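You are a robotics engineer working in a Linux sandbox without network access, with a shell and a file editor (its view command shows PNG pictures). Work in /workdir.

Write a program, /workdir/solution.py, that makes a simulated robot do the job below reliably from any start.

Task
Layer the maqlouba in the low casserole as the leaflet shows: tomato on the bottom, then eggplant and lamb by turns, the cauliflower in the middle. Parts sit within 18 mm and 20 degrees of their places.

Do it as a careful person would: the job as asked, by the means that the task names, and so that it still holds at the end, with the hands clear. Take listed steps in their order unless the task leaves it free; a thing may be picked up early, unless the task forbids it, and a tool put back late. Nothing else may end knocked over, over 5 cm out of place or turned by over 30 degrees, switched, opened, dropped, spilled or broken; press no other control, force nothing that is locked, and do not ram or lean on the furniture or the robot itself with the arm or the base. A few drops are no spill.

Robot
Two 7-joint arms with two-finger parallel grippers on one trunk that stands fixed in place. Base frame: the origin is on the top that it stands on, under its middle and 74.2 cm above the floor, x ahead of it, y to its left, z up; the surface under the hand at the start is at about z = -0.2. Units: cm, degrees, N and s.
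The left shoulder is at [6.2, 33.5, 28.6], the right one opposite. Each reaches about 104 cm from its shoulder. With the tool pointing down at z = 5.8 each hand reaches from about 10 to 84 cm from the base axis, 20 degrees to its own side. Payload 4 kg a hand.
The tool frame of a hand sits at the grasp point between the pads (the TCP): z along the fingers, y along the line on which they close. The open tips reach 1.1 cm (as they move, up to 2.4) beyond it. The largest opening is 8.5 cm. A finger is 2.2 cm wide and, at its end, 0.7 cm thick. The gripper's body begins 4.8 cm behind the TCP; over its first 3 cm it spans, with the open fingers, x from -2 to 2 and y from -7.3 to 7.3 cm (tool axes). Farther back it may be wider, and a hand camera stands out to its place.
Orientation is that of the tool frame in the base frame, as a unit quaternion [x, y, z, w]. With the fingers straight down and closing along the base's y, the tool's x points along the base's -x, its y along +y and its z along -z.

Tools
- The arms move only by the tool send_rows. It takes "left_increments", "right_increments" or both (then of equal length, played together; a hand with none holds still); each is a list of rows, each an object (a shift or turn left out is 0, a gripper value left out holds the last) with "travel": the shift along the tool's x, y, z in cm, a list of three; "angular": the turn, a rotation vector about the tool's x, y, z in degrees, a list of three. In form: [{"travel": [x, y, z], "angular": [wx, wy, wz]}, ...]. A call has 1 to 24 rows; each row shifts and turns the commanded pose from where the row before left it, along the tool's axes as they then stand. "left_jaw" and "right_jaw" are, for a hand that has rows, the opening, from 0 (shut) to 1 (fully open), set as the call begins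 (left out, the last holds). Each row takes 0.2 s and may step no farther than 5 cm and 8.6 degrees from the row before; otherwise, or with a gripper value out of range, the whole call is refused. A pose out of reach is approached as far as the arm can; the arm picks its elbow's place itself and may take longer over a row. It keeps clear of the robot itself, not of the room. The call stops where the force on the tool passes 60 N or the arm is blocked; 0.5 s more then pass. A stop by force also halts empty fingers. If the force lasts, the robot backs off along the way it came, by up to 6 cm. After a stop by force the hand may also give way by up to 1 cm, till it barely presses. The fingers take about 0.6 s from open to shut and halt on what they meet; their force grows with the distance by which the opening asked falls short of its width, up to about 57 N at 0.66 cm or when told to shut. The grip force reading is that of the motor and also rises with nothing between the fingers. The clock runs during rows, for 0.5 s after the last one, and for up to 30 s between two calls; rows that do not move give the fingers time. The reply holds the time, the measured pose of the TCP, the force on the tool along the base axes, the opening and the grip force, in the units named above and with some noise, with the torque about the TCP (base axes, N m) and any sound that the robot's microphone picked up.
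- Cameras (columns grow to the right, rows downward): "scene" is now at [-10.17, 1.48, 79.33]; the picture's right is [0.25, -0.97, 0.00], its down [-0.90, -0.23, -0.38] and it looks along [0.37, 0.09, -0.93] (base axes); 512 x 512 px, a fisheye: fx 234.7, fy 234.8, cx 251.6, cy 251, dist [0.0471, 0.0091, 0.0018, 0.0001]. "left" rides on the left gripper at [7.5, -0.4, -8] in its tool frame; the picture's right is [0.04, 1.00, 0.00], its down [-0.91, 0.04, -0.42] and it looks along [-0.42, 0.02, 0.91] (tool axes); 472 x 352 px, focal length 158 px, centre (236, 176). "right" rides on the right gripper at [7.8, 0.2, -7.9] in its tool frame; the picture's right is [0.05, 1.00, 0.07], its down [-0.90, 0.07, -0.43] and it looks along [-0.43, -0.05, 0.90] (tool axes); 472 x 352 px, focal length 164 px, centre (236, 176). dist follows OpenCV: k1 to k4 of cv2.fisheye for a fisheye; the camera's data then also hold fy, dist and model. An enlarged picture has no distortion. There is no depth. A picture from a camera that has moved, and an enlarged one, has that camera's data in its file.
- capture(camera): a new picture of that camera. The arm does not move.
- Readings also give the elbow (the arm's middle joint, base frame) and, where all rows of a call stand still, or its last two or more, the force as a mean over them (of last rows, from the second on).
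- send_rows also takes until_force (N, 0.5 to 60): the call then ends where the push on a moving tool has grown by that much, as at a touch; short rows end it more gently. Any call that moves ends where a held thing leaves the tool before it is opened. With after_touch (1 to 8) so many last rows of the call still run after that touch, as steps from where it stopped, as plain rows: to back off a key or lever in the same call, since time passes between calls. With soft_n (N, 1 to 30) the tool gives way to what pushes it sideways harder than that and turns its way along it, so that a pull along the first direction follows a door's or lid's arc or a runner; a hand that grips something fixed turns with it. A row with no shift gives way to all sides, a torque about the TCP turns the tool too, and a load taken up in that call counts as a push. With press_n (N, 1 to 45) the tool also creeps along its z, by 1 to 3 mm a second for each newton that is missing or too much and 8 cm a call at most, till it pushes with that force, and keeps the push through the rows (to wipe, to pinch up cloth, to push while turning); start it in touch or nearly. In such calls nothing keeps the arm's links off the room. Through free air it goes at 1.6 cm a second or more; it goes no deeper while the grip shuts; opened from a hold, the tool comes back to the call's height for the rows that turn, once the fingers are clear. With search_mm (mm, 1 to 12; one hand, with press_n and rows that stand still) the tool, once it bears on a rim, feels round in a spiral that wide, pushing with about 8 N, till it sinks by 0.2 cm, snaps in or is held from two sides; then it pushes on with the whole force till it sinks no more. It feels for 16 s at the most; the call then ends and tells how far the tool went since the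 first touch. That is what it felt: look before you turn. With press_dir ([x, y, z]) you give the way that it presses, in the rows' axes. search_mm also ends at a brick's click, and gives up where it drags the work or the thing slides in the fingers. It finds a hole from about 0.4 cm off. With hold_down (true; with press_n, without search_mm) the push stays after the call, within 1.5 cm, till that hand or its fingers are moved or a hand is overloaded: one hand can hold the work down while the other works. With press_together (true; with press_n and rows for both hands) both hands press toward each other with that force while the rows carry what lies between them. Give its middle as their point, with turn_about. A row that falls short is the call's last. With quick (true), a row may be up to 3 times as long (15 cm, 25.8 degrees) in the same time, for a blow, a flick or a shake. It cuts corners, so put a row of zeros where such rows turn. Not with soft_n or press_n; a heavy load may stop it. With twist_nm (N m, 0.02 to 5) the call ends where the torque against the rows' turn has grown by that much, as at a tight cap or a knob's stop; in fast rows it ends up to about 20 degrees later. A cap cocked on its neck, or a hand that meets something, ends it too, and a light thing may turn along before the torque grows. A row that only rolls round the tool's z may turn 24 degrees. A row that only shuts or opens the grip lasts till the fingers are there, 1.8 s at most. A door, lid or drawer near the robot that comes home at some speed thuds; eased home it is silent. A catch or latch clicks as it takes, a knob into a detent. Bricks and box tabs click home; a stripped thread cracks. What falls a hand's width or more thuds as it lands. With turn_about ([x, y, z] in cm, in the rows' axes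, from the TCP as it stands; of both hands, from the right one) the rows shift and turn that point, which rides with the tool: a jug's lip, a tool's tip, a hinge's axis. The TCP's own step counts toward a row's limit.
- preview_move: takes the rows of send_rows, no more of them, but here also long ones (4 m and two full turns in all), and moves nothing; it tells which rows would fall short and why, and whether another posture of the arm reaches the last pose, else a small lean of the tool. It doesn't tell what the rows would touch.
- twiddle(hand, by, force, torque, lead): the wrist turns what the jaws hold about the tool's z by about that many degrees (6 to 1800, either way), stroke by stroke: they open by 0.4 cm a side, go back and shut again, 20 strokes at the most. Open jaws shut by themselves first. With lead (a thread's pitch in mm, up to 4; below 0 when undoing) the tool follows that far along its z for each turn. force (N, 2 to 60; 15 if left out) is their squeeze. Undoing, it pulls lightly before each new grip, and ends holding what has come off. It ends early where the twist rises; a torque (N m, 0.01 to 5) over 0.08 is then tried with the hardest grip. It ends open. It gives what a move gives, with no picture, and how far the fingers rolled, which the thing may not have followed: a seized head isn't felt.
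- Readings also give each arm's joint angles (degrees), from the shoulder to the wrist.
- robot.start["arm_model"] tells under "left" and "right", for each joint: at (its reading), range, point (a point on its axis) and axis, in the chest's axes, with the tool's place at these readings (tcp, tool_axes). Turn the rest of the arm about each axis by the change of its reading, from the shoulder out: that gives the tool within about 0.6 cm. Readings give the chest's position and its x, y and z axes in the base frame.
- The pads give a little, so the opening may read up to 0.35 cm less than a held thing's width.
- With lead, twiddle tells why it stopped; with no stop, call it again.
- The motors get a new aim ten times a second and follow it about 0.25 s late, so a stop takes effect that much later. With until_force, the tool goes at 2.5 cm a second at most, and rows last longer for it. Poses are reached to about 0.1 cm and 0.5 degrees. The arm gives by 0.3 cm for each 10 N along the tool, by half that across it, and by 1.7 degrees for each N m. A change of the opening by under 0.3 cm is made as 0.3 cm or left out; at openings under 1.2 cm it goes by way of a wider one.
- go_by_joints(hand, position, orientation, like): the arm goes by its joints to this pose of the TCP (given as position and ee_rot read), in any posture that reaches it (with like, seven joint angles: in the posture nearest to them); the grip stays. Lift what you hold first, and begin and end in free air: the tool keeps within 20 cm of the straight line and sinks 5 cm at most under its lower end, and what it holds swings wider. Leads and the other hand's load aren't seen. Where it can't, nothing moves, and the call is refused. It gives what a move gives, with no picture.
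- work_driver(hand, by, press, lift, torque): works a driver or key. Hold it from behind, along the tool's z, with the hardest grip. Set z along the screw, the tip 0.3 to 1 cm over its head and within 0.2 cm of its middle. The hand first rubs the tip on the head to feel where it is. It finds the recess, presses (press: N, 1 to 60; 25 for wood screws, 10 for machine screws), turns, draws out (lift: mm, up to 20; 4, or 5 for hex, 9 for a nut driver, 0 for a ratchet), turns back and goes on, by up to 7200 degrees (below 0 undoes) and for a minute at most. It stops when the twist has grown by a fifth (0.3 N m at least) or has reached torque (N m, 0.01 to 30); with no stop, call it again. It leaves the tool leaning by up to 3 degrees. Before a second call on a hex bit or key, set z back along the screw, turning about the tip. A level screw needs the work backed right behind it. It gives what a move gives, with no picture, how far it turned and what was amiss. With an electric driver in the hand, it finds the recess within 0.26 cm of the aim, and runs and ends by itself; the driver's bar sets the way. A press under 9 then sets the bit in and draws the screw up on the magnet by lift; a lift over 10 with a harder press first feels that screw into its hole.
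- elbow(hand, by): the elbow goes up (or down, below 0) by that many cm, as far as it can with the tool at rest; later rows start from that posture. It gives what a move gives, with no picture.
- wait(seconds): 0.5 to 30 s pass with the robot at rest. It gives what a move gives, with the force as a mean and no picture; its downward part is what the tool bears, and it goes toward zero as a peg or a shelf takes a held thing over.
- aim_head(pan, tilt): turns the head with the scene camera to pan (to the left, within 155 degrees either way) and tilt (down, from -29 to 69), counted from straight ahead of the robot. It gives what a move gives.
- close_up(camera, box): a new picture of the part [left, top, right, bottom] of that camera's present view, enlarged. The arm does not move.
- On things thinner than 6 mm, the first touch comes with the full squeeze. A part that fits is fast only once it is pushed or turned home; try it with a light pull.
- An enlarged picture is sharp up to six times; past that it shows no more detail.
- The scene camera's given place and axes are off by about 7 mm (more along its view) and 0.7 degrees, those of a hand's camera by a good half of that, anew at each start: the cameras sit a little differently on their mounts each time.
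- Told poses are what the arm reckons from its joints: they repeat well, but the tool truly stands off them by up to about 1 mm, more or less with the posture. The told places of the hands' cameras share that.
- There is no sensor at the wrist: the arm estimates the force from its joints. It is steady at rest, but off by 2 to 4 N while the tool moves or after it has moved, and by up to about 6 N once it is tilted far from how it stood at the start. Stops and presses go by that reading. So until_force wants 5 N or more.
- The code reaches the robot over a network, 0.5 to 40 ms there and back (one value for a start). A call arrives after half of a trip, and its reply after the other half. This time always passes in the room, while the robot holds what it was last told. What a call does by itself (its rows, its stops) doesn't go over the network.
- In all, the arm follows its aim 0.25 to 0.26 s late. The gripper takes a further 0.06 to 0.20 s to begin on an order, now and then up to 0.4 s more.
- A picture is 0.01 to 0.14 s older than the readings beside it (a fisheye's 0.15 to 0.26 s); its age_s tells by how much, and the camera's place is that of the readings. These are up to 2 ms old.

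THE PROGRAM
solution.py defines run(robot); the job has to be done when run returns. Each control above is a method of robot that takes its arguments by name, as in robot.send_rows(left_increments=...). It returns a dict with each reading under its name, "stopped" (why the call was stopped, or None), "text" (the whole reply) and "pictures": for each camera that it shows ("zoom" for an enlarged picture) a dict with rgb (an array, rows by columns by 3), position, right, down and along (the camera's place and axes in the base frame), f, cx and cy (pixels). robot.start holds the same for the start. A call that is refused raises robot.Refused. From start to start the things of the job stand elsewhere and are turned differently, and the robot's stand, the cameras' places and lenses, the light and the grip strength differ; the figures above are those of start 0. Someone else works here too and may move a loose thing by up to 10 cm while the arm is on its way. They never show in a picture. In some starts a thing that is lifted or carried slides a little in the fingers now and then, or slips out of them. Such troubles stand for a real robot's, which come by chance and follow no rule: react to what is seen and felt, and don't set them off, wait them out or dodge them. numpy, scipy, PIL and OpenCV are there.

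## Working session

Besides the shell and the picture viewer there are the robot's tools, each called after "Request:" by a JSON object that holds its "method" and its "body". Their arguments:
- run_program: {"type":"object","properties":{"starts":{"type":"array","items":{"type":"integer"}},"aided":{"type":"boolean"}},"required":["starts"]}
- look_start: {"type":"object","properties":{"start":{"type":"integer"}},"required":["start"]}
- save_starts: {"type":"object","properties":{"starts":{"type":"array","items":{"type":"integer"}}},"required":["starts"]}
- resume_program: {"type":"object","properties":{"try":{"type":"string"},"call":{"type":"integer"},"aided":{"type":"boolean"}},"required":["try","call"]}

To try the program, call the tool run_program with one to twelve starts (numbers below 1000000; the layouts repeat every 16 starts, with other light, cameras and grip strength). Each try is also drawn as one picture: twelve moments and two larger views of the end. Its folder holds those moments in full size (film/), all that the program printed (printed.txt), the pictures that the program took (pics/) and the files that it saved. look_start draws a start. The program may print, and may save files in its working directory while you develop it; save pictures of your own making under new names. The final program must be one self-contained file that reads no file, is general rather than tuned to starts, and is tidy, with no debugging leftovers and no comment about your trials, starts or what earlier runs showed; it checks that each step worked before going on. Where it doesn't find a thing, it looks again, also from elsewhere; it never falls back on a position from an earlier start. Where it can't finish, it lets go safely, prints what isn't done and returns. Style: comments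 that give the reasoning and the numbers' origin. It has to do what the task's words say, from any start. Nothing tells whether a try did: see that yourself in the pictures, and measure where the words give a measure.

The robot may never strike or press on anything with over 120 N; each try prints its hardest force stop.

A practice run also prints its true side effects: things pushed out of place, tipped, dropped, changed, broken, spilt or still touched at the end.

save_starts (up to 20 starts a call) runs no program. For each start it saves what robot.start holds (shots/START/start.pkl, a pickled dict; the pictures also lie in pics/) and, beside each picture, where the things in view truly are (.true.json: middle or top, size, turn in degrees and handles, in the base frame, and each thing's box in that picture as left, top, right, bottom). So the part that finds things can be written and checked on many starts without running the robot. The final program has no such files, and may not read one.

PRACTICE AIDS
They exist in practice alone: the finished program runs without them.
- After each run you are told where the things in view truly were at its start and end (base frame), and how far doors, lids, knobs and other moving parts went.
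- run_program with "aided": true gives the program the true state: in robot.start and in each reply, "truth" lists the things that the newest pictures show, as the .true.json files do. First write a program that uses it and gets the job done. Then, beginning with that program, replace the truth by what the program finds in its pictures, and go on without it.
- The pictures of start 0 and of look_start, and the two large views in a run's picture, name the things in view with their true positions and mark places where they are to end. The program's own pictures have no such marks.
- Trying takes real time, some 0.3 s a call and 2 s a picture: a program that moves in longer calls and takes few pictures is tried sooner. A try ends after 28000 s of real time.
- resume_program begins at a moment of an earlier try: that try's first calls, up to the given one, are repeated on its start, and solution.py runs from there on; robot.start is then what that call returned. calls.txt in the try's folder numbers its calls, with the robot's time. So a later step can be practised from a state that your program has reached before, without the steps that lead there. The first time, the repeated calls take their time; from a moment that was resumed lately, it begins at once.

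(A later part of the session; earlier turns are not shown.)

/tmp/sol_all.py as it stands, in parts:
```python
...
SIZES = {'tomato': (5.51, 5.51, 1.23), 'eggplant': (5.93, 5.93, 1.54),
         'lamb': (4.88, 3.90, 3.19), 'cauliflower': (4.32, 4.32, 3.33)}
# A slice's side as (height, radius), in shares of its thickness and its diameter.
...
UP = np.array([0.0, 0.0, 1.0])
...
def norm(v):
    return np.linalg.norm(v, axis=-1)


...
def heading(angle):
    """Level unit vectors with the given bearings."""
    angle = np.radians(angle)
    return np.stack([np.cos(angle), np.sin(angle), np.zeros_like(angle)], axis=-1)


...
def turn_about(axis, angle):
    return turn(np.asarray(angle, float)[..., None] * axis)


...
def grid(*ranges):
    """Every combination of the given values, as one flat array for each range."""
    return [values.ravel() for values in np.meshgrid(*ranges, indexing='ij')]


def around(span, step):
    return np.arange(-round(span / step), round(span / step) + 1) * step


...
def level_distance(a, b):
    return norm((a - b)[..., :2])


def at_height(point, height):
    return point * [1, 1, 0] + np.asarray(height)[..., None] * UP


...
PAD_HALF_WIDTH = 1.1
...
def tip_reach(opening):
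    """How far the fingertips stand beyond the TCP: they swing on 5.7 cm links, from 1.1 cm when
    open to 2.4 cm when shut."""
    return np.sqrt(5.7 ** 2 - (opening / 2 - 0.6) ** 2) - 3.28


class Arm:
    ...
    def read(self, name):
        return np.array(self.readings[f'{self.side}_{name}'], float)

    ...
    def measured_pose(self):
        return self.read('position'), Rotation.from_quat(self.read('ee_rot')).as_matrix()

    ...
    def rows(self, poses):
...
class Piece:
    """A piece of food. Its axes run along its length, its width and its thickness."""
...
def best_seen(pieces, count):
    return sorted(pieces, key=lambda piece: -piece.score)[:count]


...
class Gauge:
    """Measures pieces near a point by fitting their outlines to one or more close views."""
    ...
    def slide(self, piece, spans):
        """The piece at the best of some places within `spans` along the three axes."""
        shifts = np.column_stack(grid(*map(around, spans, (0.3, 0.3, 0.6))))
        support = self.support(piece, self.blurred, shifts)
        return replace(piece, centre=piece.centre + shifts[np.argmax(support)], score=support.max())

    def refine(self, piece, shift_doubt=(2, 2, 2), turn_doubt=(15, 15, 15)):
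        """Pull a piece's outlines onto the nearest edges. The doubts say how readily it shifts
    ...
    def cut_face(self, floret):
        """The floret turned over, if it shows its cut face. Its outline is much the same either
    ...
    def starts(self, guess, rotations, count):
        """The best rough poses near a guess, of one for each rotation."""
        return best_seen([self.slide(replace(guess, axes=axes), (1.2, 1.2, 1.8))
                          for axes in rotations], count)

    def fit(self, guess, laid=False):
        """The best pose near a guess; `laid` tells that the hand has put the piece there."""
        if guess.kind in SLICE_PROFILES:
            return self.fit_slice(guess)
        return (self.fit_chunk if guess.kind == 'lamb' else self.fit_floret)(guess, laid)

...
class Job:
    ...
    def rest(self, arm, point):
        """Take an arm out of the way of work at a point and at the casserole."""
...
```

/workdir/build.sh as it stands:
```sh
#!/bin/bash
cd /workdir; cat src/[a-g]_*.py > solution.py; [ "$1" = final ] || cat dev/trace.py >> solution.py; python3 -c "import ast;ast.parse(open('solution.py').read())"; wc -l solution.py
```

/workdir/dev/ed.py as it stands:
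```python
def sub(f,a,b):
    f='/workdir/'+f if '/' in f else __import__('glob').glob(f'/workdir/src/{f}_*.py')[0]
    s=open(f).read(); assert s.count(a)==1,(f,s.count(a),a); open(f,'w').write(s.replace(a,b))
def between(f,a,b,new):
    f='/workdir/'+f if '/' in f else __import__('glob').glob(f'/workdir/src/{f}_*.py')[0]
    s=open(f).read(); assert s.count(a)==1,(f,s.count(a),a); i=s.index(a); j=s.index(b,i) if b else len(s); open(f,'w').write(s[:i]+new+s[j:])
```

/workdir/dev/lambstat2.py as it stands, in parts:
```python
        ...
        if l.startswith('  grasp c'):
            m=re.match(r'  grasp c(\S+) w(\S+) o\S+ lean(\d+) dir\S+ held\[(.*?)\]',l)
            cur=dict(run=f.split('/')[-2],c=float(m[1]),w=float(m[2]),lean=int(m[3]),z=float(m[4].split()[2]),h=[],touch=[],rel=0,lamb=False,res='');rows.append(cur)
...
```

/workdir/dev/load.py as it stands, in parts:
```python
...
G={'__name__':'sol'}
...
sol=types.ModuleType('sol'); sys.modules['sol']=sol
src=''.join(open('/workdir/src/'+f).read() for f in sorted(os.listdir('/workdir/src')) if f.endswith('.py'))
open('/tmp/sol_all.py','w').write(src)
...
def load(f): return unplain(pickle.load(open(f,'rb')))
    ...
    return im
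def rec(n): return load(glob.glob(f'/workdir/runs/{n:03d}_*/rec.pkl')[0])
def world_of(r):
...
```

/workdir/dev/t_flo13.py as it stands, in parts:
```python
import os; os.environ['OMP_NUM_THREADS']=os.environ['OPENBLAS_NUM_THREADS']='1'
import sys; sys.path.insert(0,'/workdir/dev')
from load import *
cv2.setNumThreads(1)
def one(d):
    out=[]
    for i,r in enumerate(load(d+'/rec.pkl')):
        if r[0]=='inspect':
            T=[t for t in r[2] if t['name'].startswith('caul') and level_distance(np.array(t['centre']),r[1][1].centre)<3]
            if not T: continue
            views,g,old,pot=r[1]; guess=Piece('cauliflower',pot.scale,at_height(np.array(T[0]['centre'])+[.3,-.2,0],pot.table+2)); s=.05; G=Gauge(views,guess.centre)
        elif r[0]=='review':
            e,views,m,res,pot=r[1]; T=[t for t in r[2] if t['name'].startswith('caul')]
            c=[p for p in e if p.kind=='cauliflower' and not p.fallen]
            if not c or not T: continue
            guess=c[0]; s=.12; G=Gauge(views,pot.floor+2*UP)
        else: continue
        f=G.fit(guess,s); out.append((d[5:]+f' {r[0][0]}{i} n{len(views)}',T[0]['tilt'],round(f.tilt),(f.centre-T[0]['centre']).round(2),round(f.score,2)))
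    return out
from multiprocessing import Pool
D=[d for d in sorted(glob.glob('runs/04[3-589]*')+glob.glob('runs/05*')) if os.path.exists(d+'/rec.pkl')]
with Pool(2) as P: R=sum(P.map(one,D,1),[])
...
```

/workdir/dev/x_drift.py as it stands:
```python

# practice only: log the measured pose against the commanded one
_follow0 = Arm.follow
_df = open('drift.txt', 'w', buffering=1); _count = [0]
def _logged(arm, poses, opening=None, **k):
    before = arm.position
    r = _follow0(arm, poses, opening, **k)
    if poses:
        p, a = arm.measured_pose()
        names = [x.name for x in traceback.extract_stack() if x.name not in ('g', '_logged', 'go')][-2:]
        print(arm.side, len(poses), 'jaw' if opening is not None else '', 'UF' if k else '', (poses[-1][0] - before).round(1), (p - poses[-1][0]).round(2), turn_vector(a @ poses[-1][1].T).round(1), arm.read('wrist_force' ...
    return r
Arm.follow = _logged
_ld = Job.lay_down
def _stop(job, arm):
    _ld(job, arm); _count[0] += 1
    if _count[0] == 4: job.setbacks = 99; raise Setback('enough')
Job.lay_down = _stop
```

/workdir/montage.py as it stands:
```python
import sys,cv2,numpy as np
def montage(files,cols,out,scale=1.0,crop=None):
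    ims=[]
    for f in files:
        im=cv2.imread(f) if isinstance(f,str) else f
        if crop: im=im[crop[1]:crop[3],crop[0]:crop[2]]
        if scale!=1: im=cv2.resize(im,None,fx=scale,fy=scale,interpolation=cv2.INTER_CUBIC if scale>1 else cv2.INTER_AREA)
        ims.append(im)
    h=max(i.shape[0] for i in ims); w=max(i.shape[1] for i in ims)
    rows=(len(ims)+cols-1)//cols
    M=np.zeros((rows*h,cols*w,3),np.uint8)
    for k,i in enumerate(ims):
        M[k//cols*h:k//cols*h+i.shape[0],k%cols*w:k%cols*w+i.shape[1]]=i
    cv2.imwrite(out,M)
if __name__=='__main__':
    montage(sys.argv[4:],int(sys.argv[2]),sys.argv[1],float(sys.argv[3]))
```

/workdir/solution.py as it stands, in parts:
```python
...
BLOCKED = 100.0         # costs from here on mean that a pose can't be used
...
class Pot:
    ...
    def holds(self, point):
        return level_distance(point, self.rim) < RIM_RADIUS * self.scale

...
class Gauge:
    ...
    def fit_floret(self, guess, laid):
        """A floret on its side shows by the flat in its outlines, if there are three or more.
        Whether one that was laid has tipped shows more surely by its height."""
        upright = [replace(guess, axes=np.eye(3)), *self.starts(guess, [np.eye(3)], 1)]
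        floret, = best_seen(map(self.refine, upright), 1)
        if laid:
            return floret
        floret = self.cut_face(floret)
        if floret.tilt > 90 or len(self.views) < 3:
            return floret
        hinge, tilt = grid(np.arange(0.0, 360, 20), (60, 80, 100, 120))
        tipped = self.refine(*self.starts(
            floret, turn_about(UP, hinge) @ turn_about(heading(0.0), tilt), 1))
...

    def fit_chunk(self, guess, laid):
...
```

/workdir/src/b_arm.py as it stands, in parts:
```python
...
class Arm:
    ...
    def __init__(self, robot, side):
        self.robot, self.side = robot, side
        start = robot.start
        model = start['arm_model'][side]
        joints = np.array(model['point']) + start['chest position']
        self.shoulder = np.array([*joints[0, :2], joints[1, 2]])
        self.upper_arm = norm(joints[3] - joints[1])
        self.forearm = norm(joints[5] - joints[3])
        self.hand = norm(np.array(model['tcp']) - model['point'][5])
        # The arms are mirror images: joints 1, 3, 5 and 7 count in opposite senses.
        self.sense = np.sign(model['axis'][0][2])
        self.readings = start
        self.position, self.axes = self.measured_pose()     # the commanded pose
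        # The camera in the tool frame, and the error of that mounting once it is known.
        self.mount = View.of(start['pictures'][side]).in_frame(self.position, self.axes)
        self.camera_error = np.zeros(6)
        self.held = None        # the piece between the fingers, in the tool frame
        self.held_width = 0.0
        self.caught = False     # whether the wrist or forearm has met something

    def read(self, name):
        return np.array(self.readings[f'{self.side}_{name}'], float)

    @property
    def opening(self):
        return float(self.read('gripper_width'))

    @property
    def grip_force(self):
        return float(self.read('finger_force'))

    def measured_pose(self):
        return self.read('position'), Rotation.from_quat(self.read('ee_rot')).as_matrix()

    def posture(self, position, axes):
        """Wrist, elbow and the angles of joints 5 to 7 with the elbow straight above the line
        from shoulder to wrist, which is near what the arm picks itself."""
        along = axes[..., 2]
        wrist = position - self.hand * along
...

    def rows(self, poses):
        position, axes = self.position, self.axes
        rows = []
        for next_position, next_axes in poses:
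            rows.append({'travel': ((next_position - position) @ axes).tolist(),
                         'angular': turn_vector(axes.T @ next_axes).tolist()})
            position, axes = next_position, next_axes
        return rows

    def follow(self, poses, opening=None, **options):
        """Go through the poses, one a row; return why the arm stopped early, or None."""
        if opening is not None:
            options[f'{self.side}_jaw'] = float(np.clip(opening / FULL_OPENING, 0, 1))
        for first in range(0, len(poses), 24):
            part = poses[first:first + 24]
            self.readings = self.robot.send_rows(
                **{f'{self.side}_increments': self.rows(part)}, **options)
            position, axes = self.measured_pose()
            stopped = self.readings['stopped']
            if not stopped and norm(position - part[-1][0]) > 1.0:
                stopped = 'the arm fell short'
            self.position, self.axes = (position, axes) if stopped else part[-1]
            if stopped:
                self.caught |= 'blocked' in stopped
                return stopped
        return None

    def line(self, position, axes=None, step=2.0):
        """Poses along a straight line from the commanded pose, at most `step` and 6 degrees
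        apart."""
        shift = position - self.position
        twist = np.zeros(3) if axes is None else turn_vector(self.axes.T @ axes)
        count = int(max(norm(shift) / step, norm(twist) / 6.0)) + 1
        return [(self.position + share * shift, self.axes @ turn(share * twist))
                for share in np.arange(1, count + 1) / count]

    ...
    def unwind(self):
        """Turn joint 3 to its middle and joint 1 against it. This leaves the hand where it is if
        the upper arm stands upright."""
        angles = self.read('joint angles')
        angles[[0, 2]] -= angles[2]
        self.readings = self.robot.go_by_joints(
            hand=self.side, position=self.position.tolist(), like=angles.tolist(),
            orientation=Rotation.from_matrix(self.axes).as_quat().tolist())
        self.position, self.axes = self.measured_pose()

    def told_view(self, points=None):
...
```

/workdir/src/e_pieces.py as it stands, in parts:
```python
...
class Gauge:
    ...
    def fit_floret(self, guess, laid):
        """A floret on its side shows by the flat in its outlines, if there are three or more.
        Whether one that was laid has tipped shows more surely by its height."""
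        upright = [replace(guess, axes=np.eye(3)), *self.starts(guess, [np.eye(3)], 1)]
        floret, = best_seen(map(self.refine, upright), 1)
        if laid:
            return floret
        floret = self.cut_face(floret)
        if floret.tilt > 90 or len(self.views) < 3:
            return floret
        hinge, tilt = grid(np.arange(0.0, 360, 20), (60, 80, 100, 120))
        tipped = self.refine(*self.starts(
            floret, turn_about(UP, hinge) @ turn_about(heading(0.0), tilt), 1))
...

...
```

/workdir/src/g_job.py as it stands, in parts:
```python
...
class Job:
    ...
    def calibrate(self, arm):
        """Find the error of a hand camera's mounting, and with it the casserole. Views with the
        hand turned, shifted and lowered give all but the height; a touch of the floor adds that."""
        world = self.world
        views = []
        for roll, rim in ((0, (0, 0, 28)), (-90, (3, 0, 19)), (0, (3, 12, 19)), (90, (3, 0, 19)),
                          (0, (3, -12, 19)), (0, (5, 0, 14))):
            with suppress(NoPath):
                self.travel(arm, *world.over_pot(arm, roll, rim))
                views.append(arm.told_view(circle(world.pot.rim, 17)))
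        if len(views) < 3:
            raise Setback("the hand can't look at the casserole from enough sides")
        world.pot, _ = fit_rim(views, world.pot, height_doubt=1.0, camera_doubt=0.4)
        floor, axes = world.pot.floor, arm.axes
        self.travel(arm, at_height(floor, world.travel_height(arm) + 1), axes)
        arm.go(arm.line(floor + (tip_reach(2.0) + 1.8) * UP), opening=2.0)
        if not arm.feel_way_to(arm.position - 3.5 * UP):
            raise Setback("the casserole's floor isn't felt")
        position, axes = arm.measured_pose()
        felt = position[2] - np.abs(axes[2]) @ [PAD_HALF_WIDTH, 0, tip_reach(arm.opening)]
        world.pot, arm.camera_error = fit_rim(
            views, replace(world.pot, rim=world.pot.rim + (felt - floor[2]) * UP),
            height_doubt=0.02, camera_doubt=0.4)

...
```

```bash
cd /workdir && python - <<'E'
import re,numpy as np
r=[np.linalg.norm([float(x) for x in re.findall(r'\[(.*?)\]',l)[2].split()]) for l in open('runs/055_start149/drift.txt') if 'None' in l]
print(np.percentile(r,[50,90,99,100]))
import sys; sys.path.insert(0,'dev')
from ed import *
sub('b','''        self.position, self.axes = self.measured_pose()     # the commanded pose
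''','')
sub('b','''    def measured_pose(self):
        return self.read('position'), Rotation.from_quat(self.read('ee_rot')).as_matrix()
''','''    @property
    def position(self):
        return self.read('position')

    @property
    def axes(self):
        return Rotation.from_quat(self.read('ee_rot')).as_matrix()
''')
sub('b','''    def rows(self, poses):
''','''    def rows(self, poses):
        """The steps through some poses. They start from the measured pose, since the small errors
        of earlier steps would otherwise add up."""
''')
sub('b','''            position, axes = self.measured_pose()
            stopped = self.readings['stopped']
            if not stopped and norm(position - part[-1][0]) > 1.0:
                stopped = 'the arm fell short'
            self.position, self.axes = (position, axes) if stopped else part[-1]
''','''            stopped, (rest,) = self.readings['stopped'], self.rows(part[-1:])
            if not stopped and (norm(rest['travel']) > 1.0 or norm(rest['angular']) > 1.5):
                stopped = 'the arm fell short'
''')
sub('b','''        """Poses along a straight line from the commanded pose, at most `step` and 6 degrees
        apart."""''','''        """Poses along a straight line from here, at most `step` and 6 degrees apart."""''')
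sub('b','''.as_quat().tolist())
        self.position, self.axes = self.measured_pose()
''','''.as_quat().tolist())
''')
sub('g','''        position, axes = arm.measured_pose()
        felt = position[2] - np.abs(axes[2]) @ [PAD_HALF_WIDTH, 0, tip_reach(arm.opening)]
''','''        felt = arm.position[2] - np.abs(arm.axes[2]) @ [PAD_HALF_WIDTH, 0, tip_reach(arm.opening)]
''')
sub('e','''        upright = [replace(guess, axes=np.eye(3)), *self.starts(guess, [np.eye(3)], 1)]
        floret, = best_seen(map(self.refine, upright), 1)
''','''        # Its shadow is as round as it is and may win a rough search, so each height gets a fit.
        upright = [replace(guess, centre=guess.centre + rise * UP, axes=np.eye(3))
                   for rise in around(1.6, 0.4)]
        floret, = best_seen([self.refine(self.slide(each, (1.5, 1.5, 0))) for each in upright], 1)
''')
sub('dev/x_drift.py',"p, a = arm.measured_pose()","p, a = arm.position, arm.axes")
between('dev/x_drift.py',"_ld = Job.lay_down",None,"")
sub('dev/t_flo13.py',"f=G.fit(guess,s)","f=G.fit(guess,s>.1)")
E
grep -n "arm.position =\|arm.axes =\|self.position =" src/*.py; time python dev/t_flo13.py
```

```text
[0.33166248 0.5412783  0.64031242 0.67082039]
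144 41
043_start109 i114 n2 158 0 [-0.   -0.07  0.67] 0.59
043_start109 i120 n2 142 0 [-0.17  0.03  0.29] 0.42
043_start109 r125 n2 142 0 [0.15 0.11 0.65] 0.62
043_start111 i125 n2 96 0 [-0.05 -0.38  0.44] 0.37
043_start111 i131 n2 96 0 [-0.06 -0.4   0.39] 0.38
043_start111 i146 n2 96 0 [-0.04 -0.05 -0.14] 0.37
043_start111 i156 n2 96 0 [-0.05 -0.36  0.54] 0.35
043_start112 i105 n2 158 0 [-0.01  0.07  0.6 ] 0.47
043_start112 i122 n2 124 0 [ 0.11 -0.39  0.74] 0.33
043_start112 i132 n2 124 0 [ 0.1  -0.35  0.74] 0.37
043_start112 i135 n2 124 0 [ 0.13 -0.32  0.87] 0.41
043_start112 r141 n2 124 0 [-0.03  0.23  0.84] 0.4
044_start109 i110 n4 158 0 [ 0.15 -0.05  0.71] 0.57
044_start109 r115 n2 158 0 [0.01 0.09 0.76] 0.73
044_start109 r116 n3 158 0 [0.   0.09 0.81] 0.69
044_start111 r130 n2 78 0 [-13.44  -7.06   1.17] 0.4
044_start112 r112 n2 39 0 [ -9.98 -16.99   1.16] 0.37
045_start112 i99 n4 112 0 [-0.17 -0.08  0.53] 0.36
045_start112 i102 n4 112 0 [-0.07 -0.03  0.68] 0.35
045_start112 r107 n2 124 0 [-0.19  0.    0.51] 0.42
real	0m47.966s
user	1m22.993s
sys	0m4.368s
```

```bash
cd /workdir && sed "s#/workdir/src/#/tmp/src_051/#; s#'/workdir/src'#'/tmp/src_051'#" dev/load.py > /tmp/load_old.py && sed "s/from load import/sys.path.insert(0,'\/tmp'); from load_old import/; s/s>.1)/s)/" dev/t_flo13.py > /tmp/t_old.py && python /tmp/t_old.py
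```

```text
144 41
043_start109 i114 n2 158 0 [-0.   -0.07  0.67] 0.59
043_start109 i120 n2 142 0 [-0.17  0.03  0.29] 0.41
043_start109 r125 n2 142 0 [0.15 0.11 0.65] 0.61
043_start111 i125 n2 96 0 [-0.04 -0.39  0.44] 0.36
043_start111 i131 n2 96 0 [-0.03 -0.41  0.39] 0.37
043_start111 i146 n2 96 0 [-0.03 -0.06 -0.14] 0.37
043_start111 i156 n2 96 0 [-0.03 -0.37  0.55] 0.35
043_start112 i105 n2 158 0 [-0.01  0.07  0.6 ] 0.47
043_start112 i122 n2 124 0 [ 0.09 -0.07  0.55] 0.3
043_start112 i132 n2 124 0 [ 0.1  -0.31  0.7 ] 0.37
043_start112 i135 n2 124 0 [ 0.13 -0.32  0.87] 0.41
043_start112 r141 n2 124 0 [0.   0.14 0.48] 0.36
044_start109 i110 n4 158 0 [ 0.15 -0.05  0.71] 0.57
044_start111 r130 n2 78 0 [-13.43  -7.07   1.18] 0.39
044_start112 r112 n2 39 0 [ -9.98 -16.99   1.16] 0.37
045_start112 r107 n2 124 0 [-0.19  0.    0.57] 0.41
052_start154 r112 n2 0 0 [ 2.12  1.28 -1.47] 0.26
```

```bash
cd /workdir && cat > /tmp/t8.py <<'E'
import os; os.environ['OMP_NUM_THREADS']=os.environ['OPENBLAS_NUM_THREADS']='1'
import sys; sys.path.insert(0,'/workdir/dev')
from load import *
cv2.setNumThreads(1)
def one(d):
    out=[]
    for i,r in enumerate(load(d+'/rec.pkl')):
        if r[0]=='inspect':
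            T=[t for t in r[2] if t['name'].startswith('caul') and level_distance(np.array(t['centre']),r[1][1].centre)<3]
            views,g,old,pot=r[1]
            if not T or len(views)<3: continue
            guess=Piece('cauliflower',pot.scale,at_height(np.array(T[0]['centre'])+[.3,-.2,0],pot.table+2)); G=Gauge(views,guess.centre)
            up=G.fit(guess,True); cf=G.cut_face(up)
            hinge, tilt = grid(np.arange(0.0, 360, 20), (60, 80, 100, 120))
            st=G.starts(up, turn_about(UP, hinge) @ turn_about(heading(0.0), tilt), 4)
            out.append((d[5:],i,T[0]['tilt'],round(up.score,2),'cut',round(cf.tilt),[(round(t.tilt),round(float(t.score),2)) for t in map(G.refine,st)]))
    return out
from multiprocessing import Pool
D=[d for d in sorted(glob.glob('runs/04[3-589]*')+glob.glob('runs/05*')) if os.path.exists(d+'/rec.pkl')]
with Pool(2) as P: R=sum(P.map(one,D,1),[])
for r in R: print(*r)
E
python /tmp/t8.py
```

```text
044_start109 110 158 0.57 cut 0 [(60, 0.51), (60, 0.51), (60, 0.49), (60, 0.53)]
044_start109 121 158 0.51 cut 158 [(60, 0.45), (60, 0.44), (120, 0.42), (60, 0.43)]
044_start109 126 158 0.51 cut 158 [(120, 0.46), (60, 0.46), (60, 0.44), (60, 0.44)]
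044_start109 129 158 0.56 cut 155 [(120, 0.49), (60, 0.49), (60, 0.54), (60, 0.5)]
044_start109 133 158 0.51 cut 159 [(60, 0.48), (60, 0.47), (60, 0.44), (120, 0.45)]
044_start109 137 158 0.48 cut 159 [(60, 0.5), (60, 0.47), (120, 0.47), (60, 0.42)]
044_start109 141 158 0.46 cut 159 [(60, 0.43), (60, 0.4), (80, 0.42), (120, 0.41)]
044_start109 180 0 0.56 cut 0 [(60, 0.52), (60, 0.48), (60, 0.5), (120, 0.48)]
045_start103 107 160 0.47 cut 158 [(60, 0.43), (60, 0.45), (60, 0.45), (120, 0.46)]
045_start103 111 158 0.5 cut 155 [(120, 0.45), (60, 0.47), (60, 0.46), (60, 0.44)]
045_start103 115 158 0.57 cut 158 [(120, 0.51), (60, 0.52), (100, 0.5), (120, 0.49)]
045_start103 117 158 0.58 cut 158 [(120, 0.51), (60, 0.48), (60, 0.49), (60, 0.49)]
045_start103 122 158 0.52 cut 158 [(60, 0.49), (60, 0.46), (60, 0.46), (60, 0.51)]
045_start103 127 158 0.57 cut 158 [(120, 0.51), (120, 0.49), (60, 0.5), (100, 0.47)]
045_start103 133 0 0.52 cut 0 [(60, 0.5), (60, 0.49), (80, 0.51), (60, 0.49)]
045_start103 138 0 0.49 cut 0 [(60, 0.47), (120, 0.46), (60, 0.46), (60, 0.43)]
045_start111 106 142 0.52 cut 144 [(60, 0.56), (60, 0.55), (60, 0.53), (60, 0.47)]
045_start111 110 142 0.46 cut 142 [(60, 0.47), (60, 0.43), (60, 0.47), (60, 0.45)]
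045_start111 114 0 0.52 cut 0 [(60, 0.53), (60, 0.51), (60, 0.5), (120, 0.51)]
045_start111 118 0 0.54 cut 0 [(120, 0.51), (60, 0.48), (60, 0.49), (60, 0.48)]
045_start112 95 158 0.48 cut 158 [(60, 0.42), (60, 0.41), (60, 0.41), (120, 0.38)]
045_start112 99 112 0.36 cut 0 [(120, 0.4), (100, 0.41), (60, 0.38), (60, 0.39)]
045_start112 102 112 0.35 cut 0 [(100, 0.35), (100, 0.39), (120, 0.46), (120, 0.37)]
045_start48 114 0 0.55 cut 0 [(60, 0.48), (60, 0.49), (60, 0.5), (60, 0.5)]
049_start144 106 0 0.5 cut 0 [(60, 0.45), (120, 0.46), (120, 0.42), (60, 0.45)]
049_start144 110 0 0.51 cut 0 [(120, 0.46), (60, 0.44), (60, 0.47), (60, 0.46)]
049_start144 114 0 0.51 cut 0 [(60, 0.45), (60, 0.45), (60, 0.44), (60, 0.47)]
049_start48 123 0 0.55 cut 0 [(60, 0.47), (120, 0.49), (60, 0.46), (60, 0.48)]
```

```bash
cd /workdir && python - <<'E'
import sys; sys.path.insert(0,'dev')
from ed import *
sub('e','''        tipped = self.refine(*self.starts(
            floret, turn_about(UP, hinge) @ turn_about(heading(0.0), tilt), 1))
        return tipped if tipped.score > floret.score + 0.05 else floret
''','''        tipped, = best_seen(map(self.refine, self.starts(
            floret, turn_about(UP, hinge) @ turn_about(heading(0.0), tilt), 4)), 1)
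        return tipped if tipped.score > 1.1 * floret.score else floret
''')
E
python dev/t_flo13.py | grep -v "^043" ; ./build.sh && cat dev/x_drift.py >> solution.py
```

```text
144 41
044_start109 i110 n4 158 0 [ 0.15 -0.05  0.71] 0.57
044_start109 r115 n2 158 0 [0.01 0.09 0.76] 0.73
044_start109 r116 n3 158 0 [0.   0.09 0.81] 0.69
044_start111 r130 n2 78 0 [-13.44  -7.06   1.17] 0.4
044_start112 r112 n2 39 0 [ -9.98 -16.99   1.16] 0.37
045_start112 r107 n2 124 0 [-0.19  0.    0.51] 0.42
2184 solution.py
```

Request:
{"method": "run_program", "body": {"starts": [149,144,152,154], "aided": true}}

```text
start 149: the program ran to its end; ended at 1018 s after 603 calls; force stops 0; side effects: none; picture: runs/056_start149/film.png
truly, at the start (base frame, cm): low casserole middle [34.6, -5.0, 3.8], turned -94.0 degrees; tomato slice middle [26.2, 28.6, 1.4], turned -148.0 degrees; tomato slice middle [20.1, -34.7, 1.4], turned -147.0 degrees; tomato slice middle [11.3, -23.0, 0.2], turned 35.0 degrees; tomato slice middle [27.0, -37.6, 1.4], turned -76.0 degrees; tomato slice middle [45.8, -34.3, 1.0], turned 119.0 degrees; tomato slice middle [27.8, -46.6, 1.4], turned 21.0 degrees; eggplant slice middle [36.6, 26.6, 1.5], turned -72.0 degrees; lamb chunk middle [44.4, 17.9, 2.4], turned 58.0 degrees; eggplant slice middle [34.5, -26.4, 1.6], turned 92.0 degrees; lamb chunk middle [14.5, 6.8, 1.2], turned 15.0 degrees; eggplant slice middle [38.5, 34.3, 0.4], turned 118.0 degrees; lamb chunk middle [51.9, 32.1, 1.4], turned -28.0 degrees; cauliflower floret middle [37.8, 13.4, 2.4], turned -13.0 degrees; leaflet middle [61.3, -8.3, 12.9], turned -96.0 degrees; white cutting board middle [29.8, -33.4, 0.2], turned -97.0 degrees
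truly, at the end (base frame, cm): low casserole middle [34.6, -5.0, 3.8], turned -94.0 degrees; tomato slice middle [35.4, 2.0, 0.7], turned 130.0 degrees; tomato slice middle [40.3, -9.2, 0.7], turned 11.0 degrees; tomato slice middle [40.9, -1.6, 0.7], turned 153.0 degrees; tomato slice middle [34.4, -12.2, 0.7], turned 148.0 degrees; tomato slice middle [28.6, -1.2, 0.7], turned -123.0 degrees; tomato slice middle [34.7, -4.9, 0.7], turned 118.0 degrees; tomato slice middle [28.2, -7.7, 0.7], turned 15.0 degrees; eggplant slice middle [40.9, -5.4, 2.1], turned -16.0 degrees; lamb chunk middle [37.8, -0.2, 2.9], turned -37.0 degrees; eggplant slice middle [31.3, -10.8, 2.1], turned 89.0 degrees; lamb chunk middle [37.1, -10.2, 2.9], turned 25.0 degrees; eggplant slice middle [31.9, 1.3, 2.1], turned 128.0 degrees; lamb chunk middle [28.3, -4.6, 2.9], turned 87.0 degrees; cauliflower floret middle [34.7, -5.0, 3.0], turned -32.0 degrees; white cutting board middle [29.8, -33.4, 0.2], turned -97.0 degrees

start 144: the program ran to its end; ended at 959 s after 598 calls; force stops 0; side effects: none; picture: runs/056_start144/film.png
truly, at the start (base frame, cm): low casserole middle [34.5, -5.5, 4.0], turned -87.0 degrees; tomato slice middle [59.4, -31.8, 0.4], turned -49.0 degrees; tomato slice middle [21.8, -42.0, 1.5], turned 49.0 degrees; tomato slice middle [40.8, -44.1, 1.5], turned -97.0 degrees; tomato slice middle [10.0, 2.0, 0.4], turned -76.0 degrees; tomato slice middle [28.9, -27.7, 1.5], turned 124.0 degrees; tomato slice middle [41.2, -32.0, 1.5], turned 76.0 degrees; tomato slice middle [20.5, -28.2, 1.5], turned -12.0 degrees; eggplant slice middle [16.3, 30.4, 0.5], turned 168.0 degrees; lamb chunk middle [18.8, 15.4, 2.6], turned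 -10.0 degrees; eggplant slice middle [34.3, 21.8, 1.8], turned -114.0 degrees; lamb chunk middle [24.5, 17.6, 2.6], turned -149.0 degrees; eggplant slice middle [43.8, 31.8, 1.7], turned -156.0 degrees; lamb chunk middle [29.2, 34.1, 1.4], turned -47.0 degrees; cauliflower floret middle [41.8, 14.8, 2.7], turned 30.0 degrees; leaflet middle [61.4, -4.2, 13.0], turned -87.0 degrees
truly, at the end (base frame, cm): low casserole middle [34.5, -5.5, 4.0], turned -87.0 degrees; tomato slice middle [35.1, -12.4, 0.9], turned -45.0 degrees; tomato slice middle [40.2, -1.3, 0.9], turned -126.0 degrees; tomato slice middle [28.4, -9.1, 0.9], turned -97.0 degrees; tomato slice middle [28.0, -2.5, 0.9], turned -130.0 degrees; tomato slice middle [40.6, -8.9, 0.9], turned -145.0 degrees; tomato slice middle [34.6, -5.5, 0.9], turned 78.0 degrees; tomato slice middle [34.3, 1.7, 0.9], turned -160.0 degrees; eggplant slice middle [31.3, -11.3, 2.3], turned -144.0 degrees; lamb chunk middle [28.7, -5.7, 3.1], turned -89.0 degrees; eggplant slice middle [40.9, -5.1, 2.3], turned -67.0 degrees; lamb chunk middle [37.8, -10.7, 3.1], turned -145.0 degrees; eggplant slice middle [30.9, 0.2, 2.3], turned -150.0 degrees; lamb chunk middle [37.0, -0.4, 3.1], turned -29.0 degrees; cauliflower floret middle [34.5, -5.5, 3.2], turned -13.0 degrees; white cutting board middle [32.0, -38.5, 0.3], turned -91.0 degrees

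start 152: the program ran to its end; ended at 890 s after 577 calls; force stops 0; side effects: none; picture: runs/056_start152/film.png
truly, at the start (base frame, cm): low casserole middle [36.0, -3.7, 3.7], turned -96.0 degrees; tomato slice middle [39.1, -31.8, 1.3], turned 78.0 degrees; tomato slice middle [13.8, -18.5, 0.1], turned 143.0 degrees; tomato slice middle [50.7, -32.4, 1.3], turned -14.0 degrees; tomato slice middle [37.8, -53.6, 0.1], turned -25.0 degrees; tomato slice middle [43.7, -38.8, 1.3], turned 69.0 degrees; tomato slice middle [16.8, -40.8, 0.1], turned 122.0 degrees; tomato slice middle [48.6, -45.2, 1.3], turned -141.0 degrees; eggplant slice middle [43.1, 23.9, 1.5], turned -40.0 degrees; lamb chunk middle [16.8, 22.8, 1.1], turned 0.0 degrees; eggplant slice middle [15.4, 15.0, 0.3], turned 74.0 degrees; lamb chunk middle [29.7, 33.2, 1.1], turned -158.0 degrees; eggplant slice middle [40.0, 33.6, 0.3], turned 123.0 degrees; lamb chunk middle [50.7, 21.6, 1.1], turned 36.0 degrees; cauliflower floret middle [24.0, 15.1, 2.4], turned 49.0 degrees; white cutting board middle [42.3, -34.8, 0.1], turned -83.0 degrees
truly, at the end (base frame, cm): low casserole middle [36.0, -3.7, 3.7], turned -96.0 degrees; tomato slice middle [42.2, -0.6, 0.6], turned 19.0 degrees; tomato slice middle [29.5, -6.3, 0.6], turned 109.0 degrees; tomato slice middle [36.0, -3.7, 0.6], turned -18.0 degrees; tomato slice middle [41.5, -8.0, 0.6], turned 42.0 degrees; tomato slice middle [35.7, -10.3, 0.6], turned 81.0 degrees; tomato slice middle [36.9, 3.1, 0.6], turned 99.0 degrees; tomato slice middle [30.2, -0.1, 0.6], turned -145.0 degrees; eggplant slice middle [42.2, -4.2, 2.0], turned -46.0 degrees; lamb chunk middle [30.0, -3.1, 2.8], turned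 84.0 degrees; eggplant slice middle [32.0, -9.1, 2.0], turned 158.0 degrees; lamb chunk middle [39.9, 1.8, 2.8], turned 143.0 degrees; eggplant slice middle [33.0, 2.6, 2.0], turned 117.0 degrees; lamb chunk middle [38.0, -9.2, 2.8], turned 23.0 degrees; cauliflower floret middle [36.0, -3.7, 2.9], turned 88.0 degrees; small serving board middle [33.2, 19.0, 0.1], turned -83.0 degrees

start 154: the program ran to its end; ended at 857 s after 526 calls; force stops 0; side effects: none; picture: runs/056_start154/film.png
truly, at the start (base frame, cm): low casserole middle [44.8, -22.8, 3.6], turned -58.0 degrees; tomato slice middle [35.9, -46.1, 0.4], turned -22.0 degrees; tomato slice middle [42.1, -57.1, 0.4], turned 78.0 degrees; tomato slice middle [58.7, -69.0, 0.4], turned -9.0 degrees; tomato slice middle [79.3, -52.2, 1.2], turned 77.0 degrees; tomato slice middle [61.5, -40.8, 1.6], turned -126.0 degrees; tomato slice middle [20.3, -2.5, 1.6], turned -149.0 degrees; tomato slice middle [77.0, -39.4, 1.6], turned 172.0 degrees; eggplant slice middle [8.6, -12.9, 0.5], turned -122.0 degrees; lamb chunk middle [23.0, -19.5, 2.5], turned 41.0 degrees; eggplant slice middle [70.1, -30.8, 1.7], turned -80.0 degrees; lamb chunk middle [26.8, -12.7, 2.5], turned 38.0 degrees; eggplant slice middle [35.3, 11.0, 0.5], turned 162.0 degrees; lamb chunk middle [16.2, 3.2, 1.2], turned -175.0 degrees; cauliflower floret middle [35.9, 0.6, 2.6], turned -97.0 degrees; leaflet middle [62.4, 0.5, 13.1], turned -45.0 degrees
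truly, at the end (base frame, cm): low casserole middle [45.0, -22.9, 3.6], turned -58.0 degrees; tomato slice middle [51.2, -23.1, 0.8], turned -53.0 degrees; tomato slice middle [41.8, -28.2, 0.8], turned 107.0 degrees; tomato slice middle [48.7, -28.3, 0.8], turned 11.0 degrees; tomato slice middle [38.1, -23.3, 0.8], turned -73.0 degrees; tomato slice middle [41.8, -17.4, 0.8], turned -126.0 degrees; tomato slice middle [44.9, -22.9, 0.8], turned -162.0 degrees; tomato slice middle [47.7, -17.2, 0.8], turned -123.0 degrees; eggplant slice middle [45.1, -28.7, 2.1], turned 139.0 degrees; lamb chunk middle [49.4, -25.3, 2.8], turned 61.0 degrees; eggplant slice middle [50.0, -19.8, 2.1], turned -33.0 degrees; lamb chunk middle [40.2, -25.8, 2.8], turned 119.0 degrees; eggplant slice middle [39.8, -20.1, 2.1], turned 133.0 degrees; lamb chunk middle [44.8, -17.7, 2.8], turned -179.0 degrees; cauliflower floret middle [44.8, -22.9, 2.9], turned 175.0 degrees; small serving board middle [26.3, -6.0, 0.4], turned -47.0 degrees
```

```bash
cd /workdir && python dev/sum.py 56 '*' 25; python - <<'E'
import re,numpy as np,glob
for f in glob.glob('runs/056_*/drift.txt'):
    L=[l for l in open(f) if 'None' in l]
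    V=lambda l,k:[float(x) for x in re.findall(r'\[(.*?)\]',l)[k].split()]
    print(f,np.percentile([np.linalg.norm(V(l,1)) for l in L],[50,90,99,100]).round(2),np.percentile([np.linalg.norm(V(l,2)) for l in L],[50,90,99,100]).round(2))
    print('  lay Fz',[V(l,3)[2] for l in open(f) if 'lay_down feel' in l])
    print('  pick Fz',[V(l,3)[2] for l in open(f) if 'pick feel' in l])
E
```

```text
== 056_start144
376s in pick right 40
376s ~the tomato isn't where it was.
434s hand d[-0.09 0.08 -0.03] r[ 0. 0. -0.] toma [ 26.52 -33.45 11.98] t0 s0.66 err [-0.08 -0.05 0.08] T0 w-0.13 F0.1
485s hand d[-0.6 0.03 0.11] r[-0. -6. 0.] eggp [43.68 32.16 11.99] t20 s0.78 err [-0.02 -0.14 0.19] T19 w-0.07 F1.4
485s hand2 d[-0.63 0.03 0.13] r[-0. -6. 0.] eggp [43.68 32.16 14.98] t20 s0.77 err [-0.02 -0.14 0.18] T19 w-0.07 F1.2
574s hand d[ 0.08 0.01 -0.12] r[-0. -1. 0.] eggp [ 31.55 -11.22 12.12] t1 s0.66 err [0.15 0.08 0.12] T1 w-0.07 F0.1
574s POT?
676s hand d[-0.03 0. -0.06] r[ 1. 0. -2.] lamb [24.62 17.55 11.37] t2 s0.22 err [ 0.12 -0.05 8.77] T0 w-0.16 F0.0
676s in lay_down left 87
676s ~the lamb isn't in the fingers.
10 lines; ez [-0.08  0.14]   review 2 t0.2/52 t0.2/21 t0.2/30 t0.2/28 t0.1/26 t0.3/28 t0.2/27 e0.2/71 e0.2/68 e0.2/64 l0.5/51 l0.3/37 l0.3/46 c0.1/68  
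== 056_start149
445s in pick right 46
445s ~the tomato isn't where it was.
471s inspect right toma [ 11.32 -22.99 0.32] 4 -> None
805s release c14.96 [44.42 17.78 3.82] lean15 j[ 38. 23. -82.]
805s release c14.59 [44.48 17.78 3.79] lean14 j[ 35. 24. -85.]
884s release c3.97 [29.1 -4.54 3.92] lean48 j[ -27. 86. -155.]
884s release c3.70 [29.12 -4.52 3.81] lean47 j[ -28. 84. -155.]
7 lines; ez [-0.03  0.2 ]   review 2 t0.2/57 t0.2/31 t0.2/30 t0.3/27 t0.2/25 t0.2/22 e0.4/69 e0.3/70 e0.5/64 l0.4/51 l0.4/57 t0.1/25 l0.3/51 c0.1/67  
== 056_start152
329s SPIKE? [(5.32, 0.5)]
329s in lay_down>travel fly right 33
329s ~stopped in row 7 (right hand): the held thing left the tool.
376s SPIKE? [(5.36, 0.0)]
486s hand d[ 0.04 -0. 0. ] r[-0. 0. 0.] eggp [42.45 -4.4 12.07] t0 s0.56 err [ 0.15 -0.2 0.17] T0 w-0.01 F0.1
623s hand d[ 0.26 0.03 -0.13] r[ 0. 1. -0.] lamb [50.92 21.47 12.08] t1 s0.32 err [ 0.12 -0.03 0.58] T19 w-0.12 F1.1
623s hand d[ 0.15 -0.02 0.52] r[ 1. -0. -1.] lamb [38.38 -8.76 11.27] t1 s0.41 err [0.28 0.04 0.07] T18 w-0.12 F0.8
623s hand d[-0.38 0. -0. ] r[15. 29. 15.] lamb [38.08 -9.36 4.76] t34 s0.42 err [-0.02 -0.06 0.06] T18 w-0.12 F1.3
623s hand2 d[ 0.03 -0.03 -0.04] r[ 1. -1. 0.] lamb [38.42 -9.19 7.95] t1 s0.32 err [0.32 0.11 0.15] T18 w-0.12 F1.0
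737s hand d[-1.58 0.02 0.62] r[-2. -0. 0.] lamb [15.1 22.45 12.03] t2 s0.27 err [-1.7 -0.45 10.93] T0 w-0.17 F0.0
737s hand2 d[-1.64 -0.01 0.6 ] r[-3. 0. 2.] lamb [15.06 22.49 15.06] t4 s0.30 err [-1.74 -0.41 13.96] T0 w-0.17 F0.0
737s in lay_down left 93
737s ~the lamb isn't in the fingers.
13 lines; ez [-0.07  0.24]   review 2 t0.3/50 t0.4/22 t0.3/34 t0.2/29 t0.2/24 e0.2/62 e0.3/66 e0.2/59 l0.4/58 l0.6/58 l0.2/61 c0.2/63 t0.2/24 t0.3/48  
== 056_start154
333s SPIKE? [(4.64, 1.8)]
333s in lay_down right 32
333s ~stopped in row 1 (right hand): the held thing left the tool.
427s grasp c5.38 w5.0 o6.8 lean23 dir51 held[ 0.85 -0. 1.88] j[-20. 43. 138.]
427s hand d[ 0.12 0.01 -0.02] r[-0. -0. 0.] toma [ 38.67 -23.41 10.99] t10 s0.62 err [ 0.47 -0.01 0.29] T10 w-0.20 F0.8
527s in pick right 61
527s ~the eggplant isn't where it was.
599s inspect right eggp [ 8.57 -12.92 0.65] 4 -> None
605s grasp c3.63 w5.3 o7.1 lean37 dir110 held[0.67 0. 1.77] j[-52. 34. -7.]
712s review 2 lamb [ 40.2 -25.63 2.85] t11 s0.48 err [-0.1 0.07 0.05] T0
10 lines; ez [-0.02  0.15]   review 2 t0.2/57 t0.3/27 t0.2/30 t0.1/27 t0.4/29 t0.1/23 t0.4/32 e0.3/70 e0.2/72 e0.2/69 l0.3/56 l0.0/53 l0.2/54 c0.1/71  
runs/056_start154/drift.txt [0.07 0.13 0.21 0.3 ] [0.14 0.44 0.58 0.64]
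  lay Fz [1.6, 1.7, 2.0, 2.7, 4.6, -0.6, -0.6, -0.9, 3.0, 0.8, 1.2, 0.7, -0.1, -0.5]
  pick Fz [-1.9, -1.0, -0.6, -0.9, -1.4, -0.2, -0.6, -0.4, 0.4, 1.3, -1.1, -0.7, 0.0, 0.8]
runs/056_start144/drift.txt [0.06 0.11 0.18 0.21] [0.14 0.41 0.59 0.62]
  lay Fz [0.9, 1.3, -0.4, 0.2, 0.1, 0.7, 1.3, -1.4, 0.6, 0.7, -1.6, 2.3, -0.7, 0.1]
  pick Fz [-0.3, 0.1, -0.6, 0.2, 0.5, 0.8, -1.0, -2.2, -1.5, -1.8, -2.2, -0.4, -0.5, -1.8, 0.3]
runs/056_start149/drift.txt [0.07 0.13 0.2  0.31] [0.14 0.42 0.65 0.72]
  lay Fz [3.0, 2.6, 3.7, 2.4, 1.5, 2.3, 2.4, 4.7, 0.8, 0.3, 0.1, -0.1, 1.9, 1.6, 0.3]
  pick Fz [-0.5, -1.2, 0.9, -0.7, -0.1, -0.5, -0.5, 0.7, 0.5, -0.7, 1.2, 0.0, 1.4, -1.2, 0.4]
runs/056_start152/drift.txt [0.06 0.12 0.24 0.3 ] [0.1  0.44 0.59 0.73]
  lay Fz [-0.1, -0.5, 1.1, -0.2, 0.9, 2.4, 0.0, 3.0, 2.0, 2.3, 1.5, 2.9, 1.6, 1.1]
  pick Fz [0.5, -0.7, -0.9, -2.0, -1.2, 0.3, -0.2, 1.8, 2.7, 2.5, 0.4, 1.6, 1.6, 1.6, 0.4]
```

```bash
cd /workdir && cp -r src /tmp/src_056 && cat > dev/x_misplace.py <<'E'

# practice only: lay the floret off its place once, to exercise the recovery
_pr = plan_release
_state = {'on': True, 'dir': None}
def plan_release(world, arm, held, width, source=None, limit=BLOCKED):
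    r = _pr(world, arm, held, width, source, limit)
    if any(p.kind == 'cauliflower' for p in world.inside): _state['on'] = False
    if _state['on'] and source is None and held.kind == 'cauliflower' and r.position is not None and world.pot.holds(r.position):
        if _state['dir'] is None:
            _state['dir'] = max((60, 180, 300), key=lambda d: abs(heading(world.pot.far_handle + d) @ r.axes[:, 0])); print('MISPLACE', _state['dir'])
        r.position = r.position + 1.95 * world.pot.scale * heading(world.pot.far_handle + _state['dir']) + 0.2 * UP
    return r
_ip = in_place
def in_place(piece, place):
    return _ip(piece, place) and (piece.kind != 'cauliflower' or norm(piece.centre - place.centre) < 1.0)
E
./build.sh && cat dev/x_misplace.py >> solution.py
```

```text
2184 solution.py
```

Request:
{"method": "run_program", "body": {"starts": [154,139,150], "aided": true}}

```text
start 154: the program ran to its end; ended at 1494 s after 911 calls; force stops 0; side effects: none; picture: runs/057_start154/film.png
truly, at the start (base frame, cm): low casserole middle [44.8, -22.8, 3.6], turned -58.0 degrees; tomato slice middle [35.9, -46.1, 0.4], turned -22.0 degrees; tomato slice middle [42.1, -57.1, 0.4], turned 78.0 degrees; tomato slice middle [58.7, -69.0, 0.4], turned -9.0 degrees; tomato slice middle [79.3, -52.2, 1.2], turned 77.0 degrees; tomato slice middle [61.5, -40.8, 1.6], turned -126.0 degrees; tomato slice middle [20.3, -2.5, 1.6], turned -149.0 degrees; tomato slice middle [77.0, -39.4, 1.6], turned 172.0 degrees; eggplant slice middle [8.6, -12.9, 0.5], turned -122.0 degrees; lamb chunk middle [23.0, -19.5, 2.5], turned 41.0 degrees; eggplant slice middle [70.1, -30.8, 1.7], turned -80.0 degrees; lamb chunk middle [26.8, -12.7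, 2.5], turned 38.0 degrees; eggplant slice middle [35.3, 11.0, 0.5], turned 162.0 degrees; lamb chunk middle [16.2, 3.2, 1.2], turned -175.0 degrees; cauliflower floret middle [35.9, 0.6, 2.6], turned -97.0 degrees; leaflet middle [62.4, 0.5, 13.1], turned -45.0 degrees
truly, at the end (base frame, cm): low casserole middle [44.9, -22.7, 3.6], turned -59.0 degrees; tomato slice middle [44.8, -22.9, 0.8], turned 15.0 degrees; tomato slice middle [41.5, -28.1, 0.8], turned 91.0 degrees; tomato slice middle [48.4, -27.9, 0.8], turned 10.0 degrees; tomato slice middle [37.7, -22.9, 0.8], turned -65.0 degrees; tomato slice middle [52.3, -23.0, 0.8], turned -131.0 degrees; tomato slice middle [61.5, -40.9, 1.6], turned -161.0 degrees; tomato slice middle [41.8, -17.2, 0.8], turned -80.0 degrees; eggplant slice middle [45.0, -28.8, 2.1], turned -61.0 degrees; lamb chunk middle [50.4, -25.7, 2.8], turned 60.0 degrees; eggplant slice middle [70.0, -30.8, 1.7], turned 16.0 degrees; lamb chunk middle [40.5, -25.5, 2.8], turned 123.0 degrees; eggplant slice middle [35.7, -45.9, 0.5], turned 144.0 degrees; lamb chunk middle [61.5, -40.6, 4.1], turned -97.0 degrees; cauliflower floret middle [42.0, -57.0, 1.3], turned -65.0 degrees; small serving board middle [26.3, -6.1, 0.4], turned -47.0 degrees

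start 139: the program ran to its end; ended at 1032 s after 672 calls; force stops 0; side effects: none; picture: runs/057_start139/film.png
truly, at the start (base frame, cm): low casserole middle [38.2, -28.3, 3.4], turned -88.0 degrees; tomato slice middle [48.8, -46.8, 1.2], turned -94.0 degrees; tomato slice middle [29.3, -78.6, 0.0], turned 45.0 degrees; tomato slice middle [45.9, -69.2, 1.2], turned 74.0 degrees; tomato slice middle [41.5, -56.3, 1.2], turned -99.0 degrees; tomato slice middle [30.3, -57.6, 1.2], turned 163.0 degrees; eggplant slice middle [31.4, 10.1, 0.2], turned -148.0 degrees; lamb chunk middle [26.8, -2.1, 2.1], turned 34.0 degrees; eggplant slice middle [51.7, 0.4, 0.2], turned -82.0 degrees; lamb chunk middle [17.5, -11.0, 0.9], turned 162.0 degrees; eggplant slice middle [47.5, -10.9, 1.4], turned -64.0 degrees; lamb chunk middle [20.1, 2.0, 0.9], turned 2.0 degrees; cauliflower floret middle [43.0, 10.8, 1.0], turned 160.0 degrees; small serving board middle [36.2, -3.5, 0.0], turned -86.0 degrees; white cutting board middle [40.7, -57.1, 0.0], turned -89.0 degrees; leaflet middle [65.3, -26.6, 12.7], turned -86.0 degrees
truly, at the end (base frame, cm): low casserole middle [38.2, -28.3, 3.4], turned -88.0 degrees; tomato slice middle [43.5, -24.4, 0.5], turned 95.0 degrees; tomato slice middle [38.2, -28.3, 0.5], turned -91.0 degrees; tomato slice middle [39.0, -35.3, 0.5], turned 48.0 degrees; tomato slice middle [32.5, -32.0, 0.5], turned -148.0 degrees; tomato slice middle [37.7, -21.3, 0.5], turned 115.0 degrees; tomato slice middle [32.2, -25.4, 0.5], turned -92.0 degrees; tomato slice middle [43.8, -31.6, 0.5], turned 136.0 degrees; eggplant slice middle [34.7, -22.6, 1.8], turned -116.0 degrees; lamb chunk middle [41.2, -33.1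, 2.5], turned 32.0 degrees; eggplant slice middle [35.6, -34.2, 1.8], turned -19.0 degrees; lamb chunk middle [32.8, -28.5, 2.5], turned -87.0 degrees; eggplant slice middle [44.2, -28.1, 1.8], turned -60.0 degrees; lamb chunk middle [40.5, -23.5, 2.5], turned -30.0 degrees; cauliflower floret middle [38.2, -28.3, 2.6], turned 163.0 degrees; white cutting board middle [40.7, -57.1, 0.0], turned -89.0 degrees

start 150: the program ran to its end; ended at 885 s after 592 calls; force stops 0; side effects: none; picture: runs/057_start150/film.png
truly, at the start (base frame, cm): low casserole middle [32.2, 2.9, 3.4], turned -72.0 degrees; tomato slice middle [30.7, -16.4, 1.1], turned 134.0 degrees; tomato slice middle [14.4, -24.9, -0.1], turned 114.0 degrees; tomato slice middle [31.3, -44.7, -0.1], turned 68.0 degrees; tomato slice middle [57.3, -31.9, -0.1], turned 84.0 degrees; tomato slice middle [36.2, -28.1, 1.1], turned 127.0 degrees; tomato slice middle [41.3, -20.0, 1.1], turned -123.0 degrees; tomato slice middle [44.6, -30.4, 1.1], turned -56.0 degrees; eggplant slice middle [21.5, 30.3, 1.3], turned 97.0 degrees; lamb chunk middle [14.4, 26.6, 0.8], turned 54.0 degrees; eggplant slice middle [26.0, 20.8, 1.3], turned -83.0 degrees; lamb chunk middle [39.1, 40.7, 0.8], turned -59.0 degrees; eggplant slice middle [33.6, 24.7, 1.3], turned 96.0 degrees; lamb chunk middle [43.6, 19.1, 2.1], turned -127.0 degrees; cauliflower floret middle [28.6, 39.6, 0.9], turned -87.0 degrees; leaflet middle [61.4, 1.0, 12.5], turned -82.0 degrees
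truly, at the end (base frame, cm): low casserole middle [32.2, 2.9, 3.4], turned -72.0 degrees; tomato slice middle [34.8, -3.5, 0.4], turned 124.0 degrees; tomato slice middle [36.8, 8.3, 0.4], turned -91.0 degrees; tomato slice middle [30.2, 9.8, 0.4], turned -52.0 degrees; tomato slice middle [25.5, 4.0, 0.4], turned 120.0 degrees; tomato slice middle [27.5, -2.0, 0.4], turned -142.0 degrees; tomato slice middle [32.3, 2.9, 0.4], turned -119.0 degrees; tomato slice middle [38.8, 1.2, 0.4], turned -55.0 degrees; eggplant slice middle [31.0, -3.7, 1.7], turned 161.0 degrees; lamb chunk middle [26.7, 0.9, 2.6], turned 110.0 degrees; eggplant slice middle [27.2, 7.4, 1.7], turned -79.0 degrees; lamb chunk middle [33.6, 8.6, 2.6], turned -12.0 degrees; eggplant slice middle [38.4, 4.7, 1.7], turned 69.0 degrees; lamb chunk middle [36.9, -1.2, 2.6], turned -131.0 degrees; cauliflower floret middle [32.2, 2.8, 2.6], turned -80.0 degrees; small serving board middle [33.8, 26.7, -0.1], turned -89.0 degrees
```

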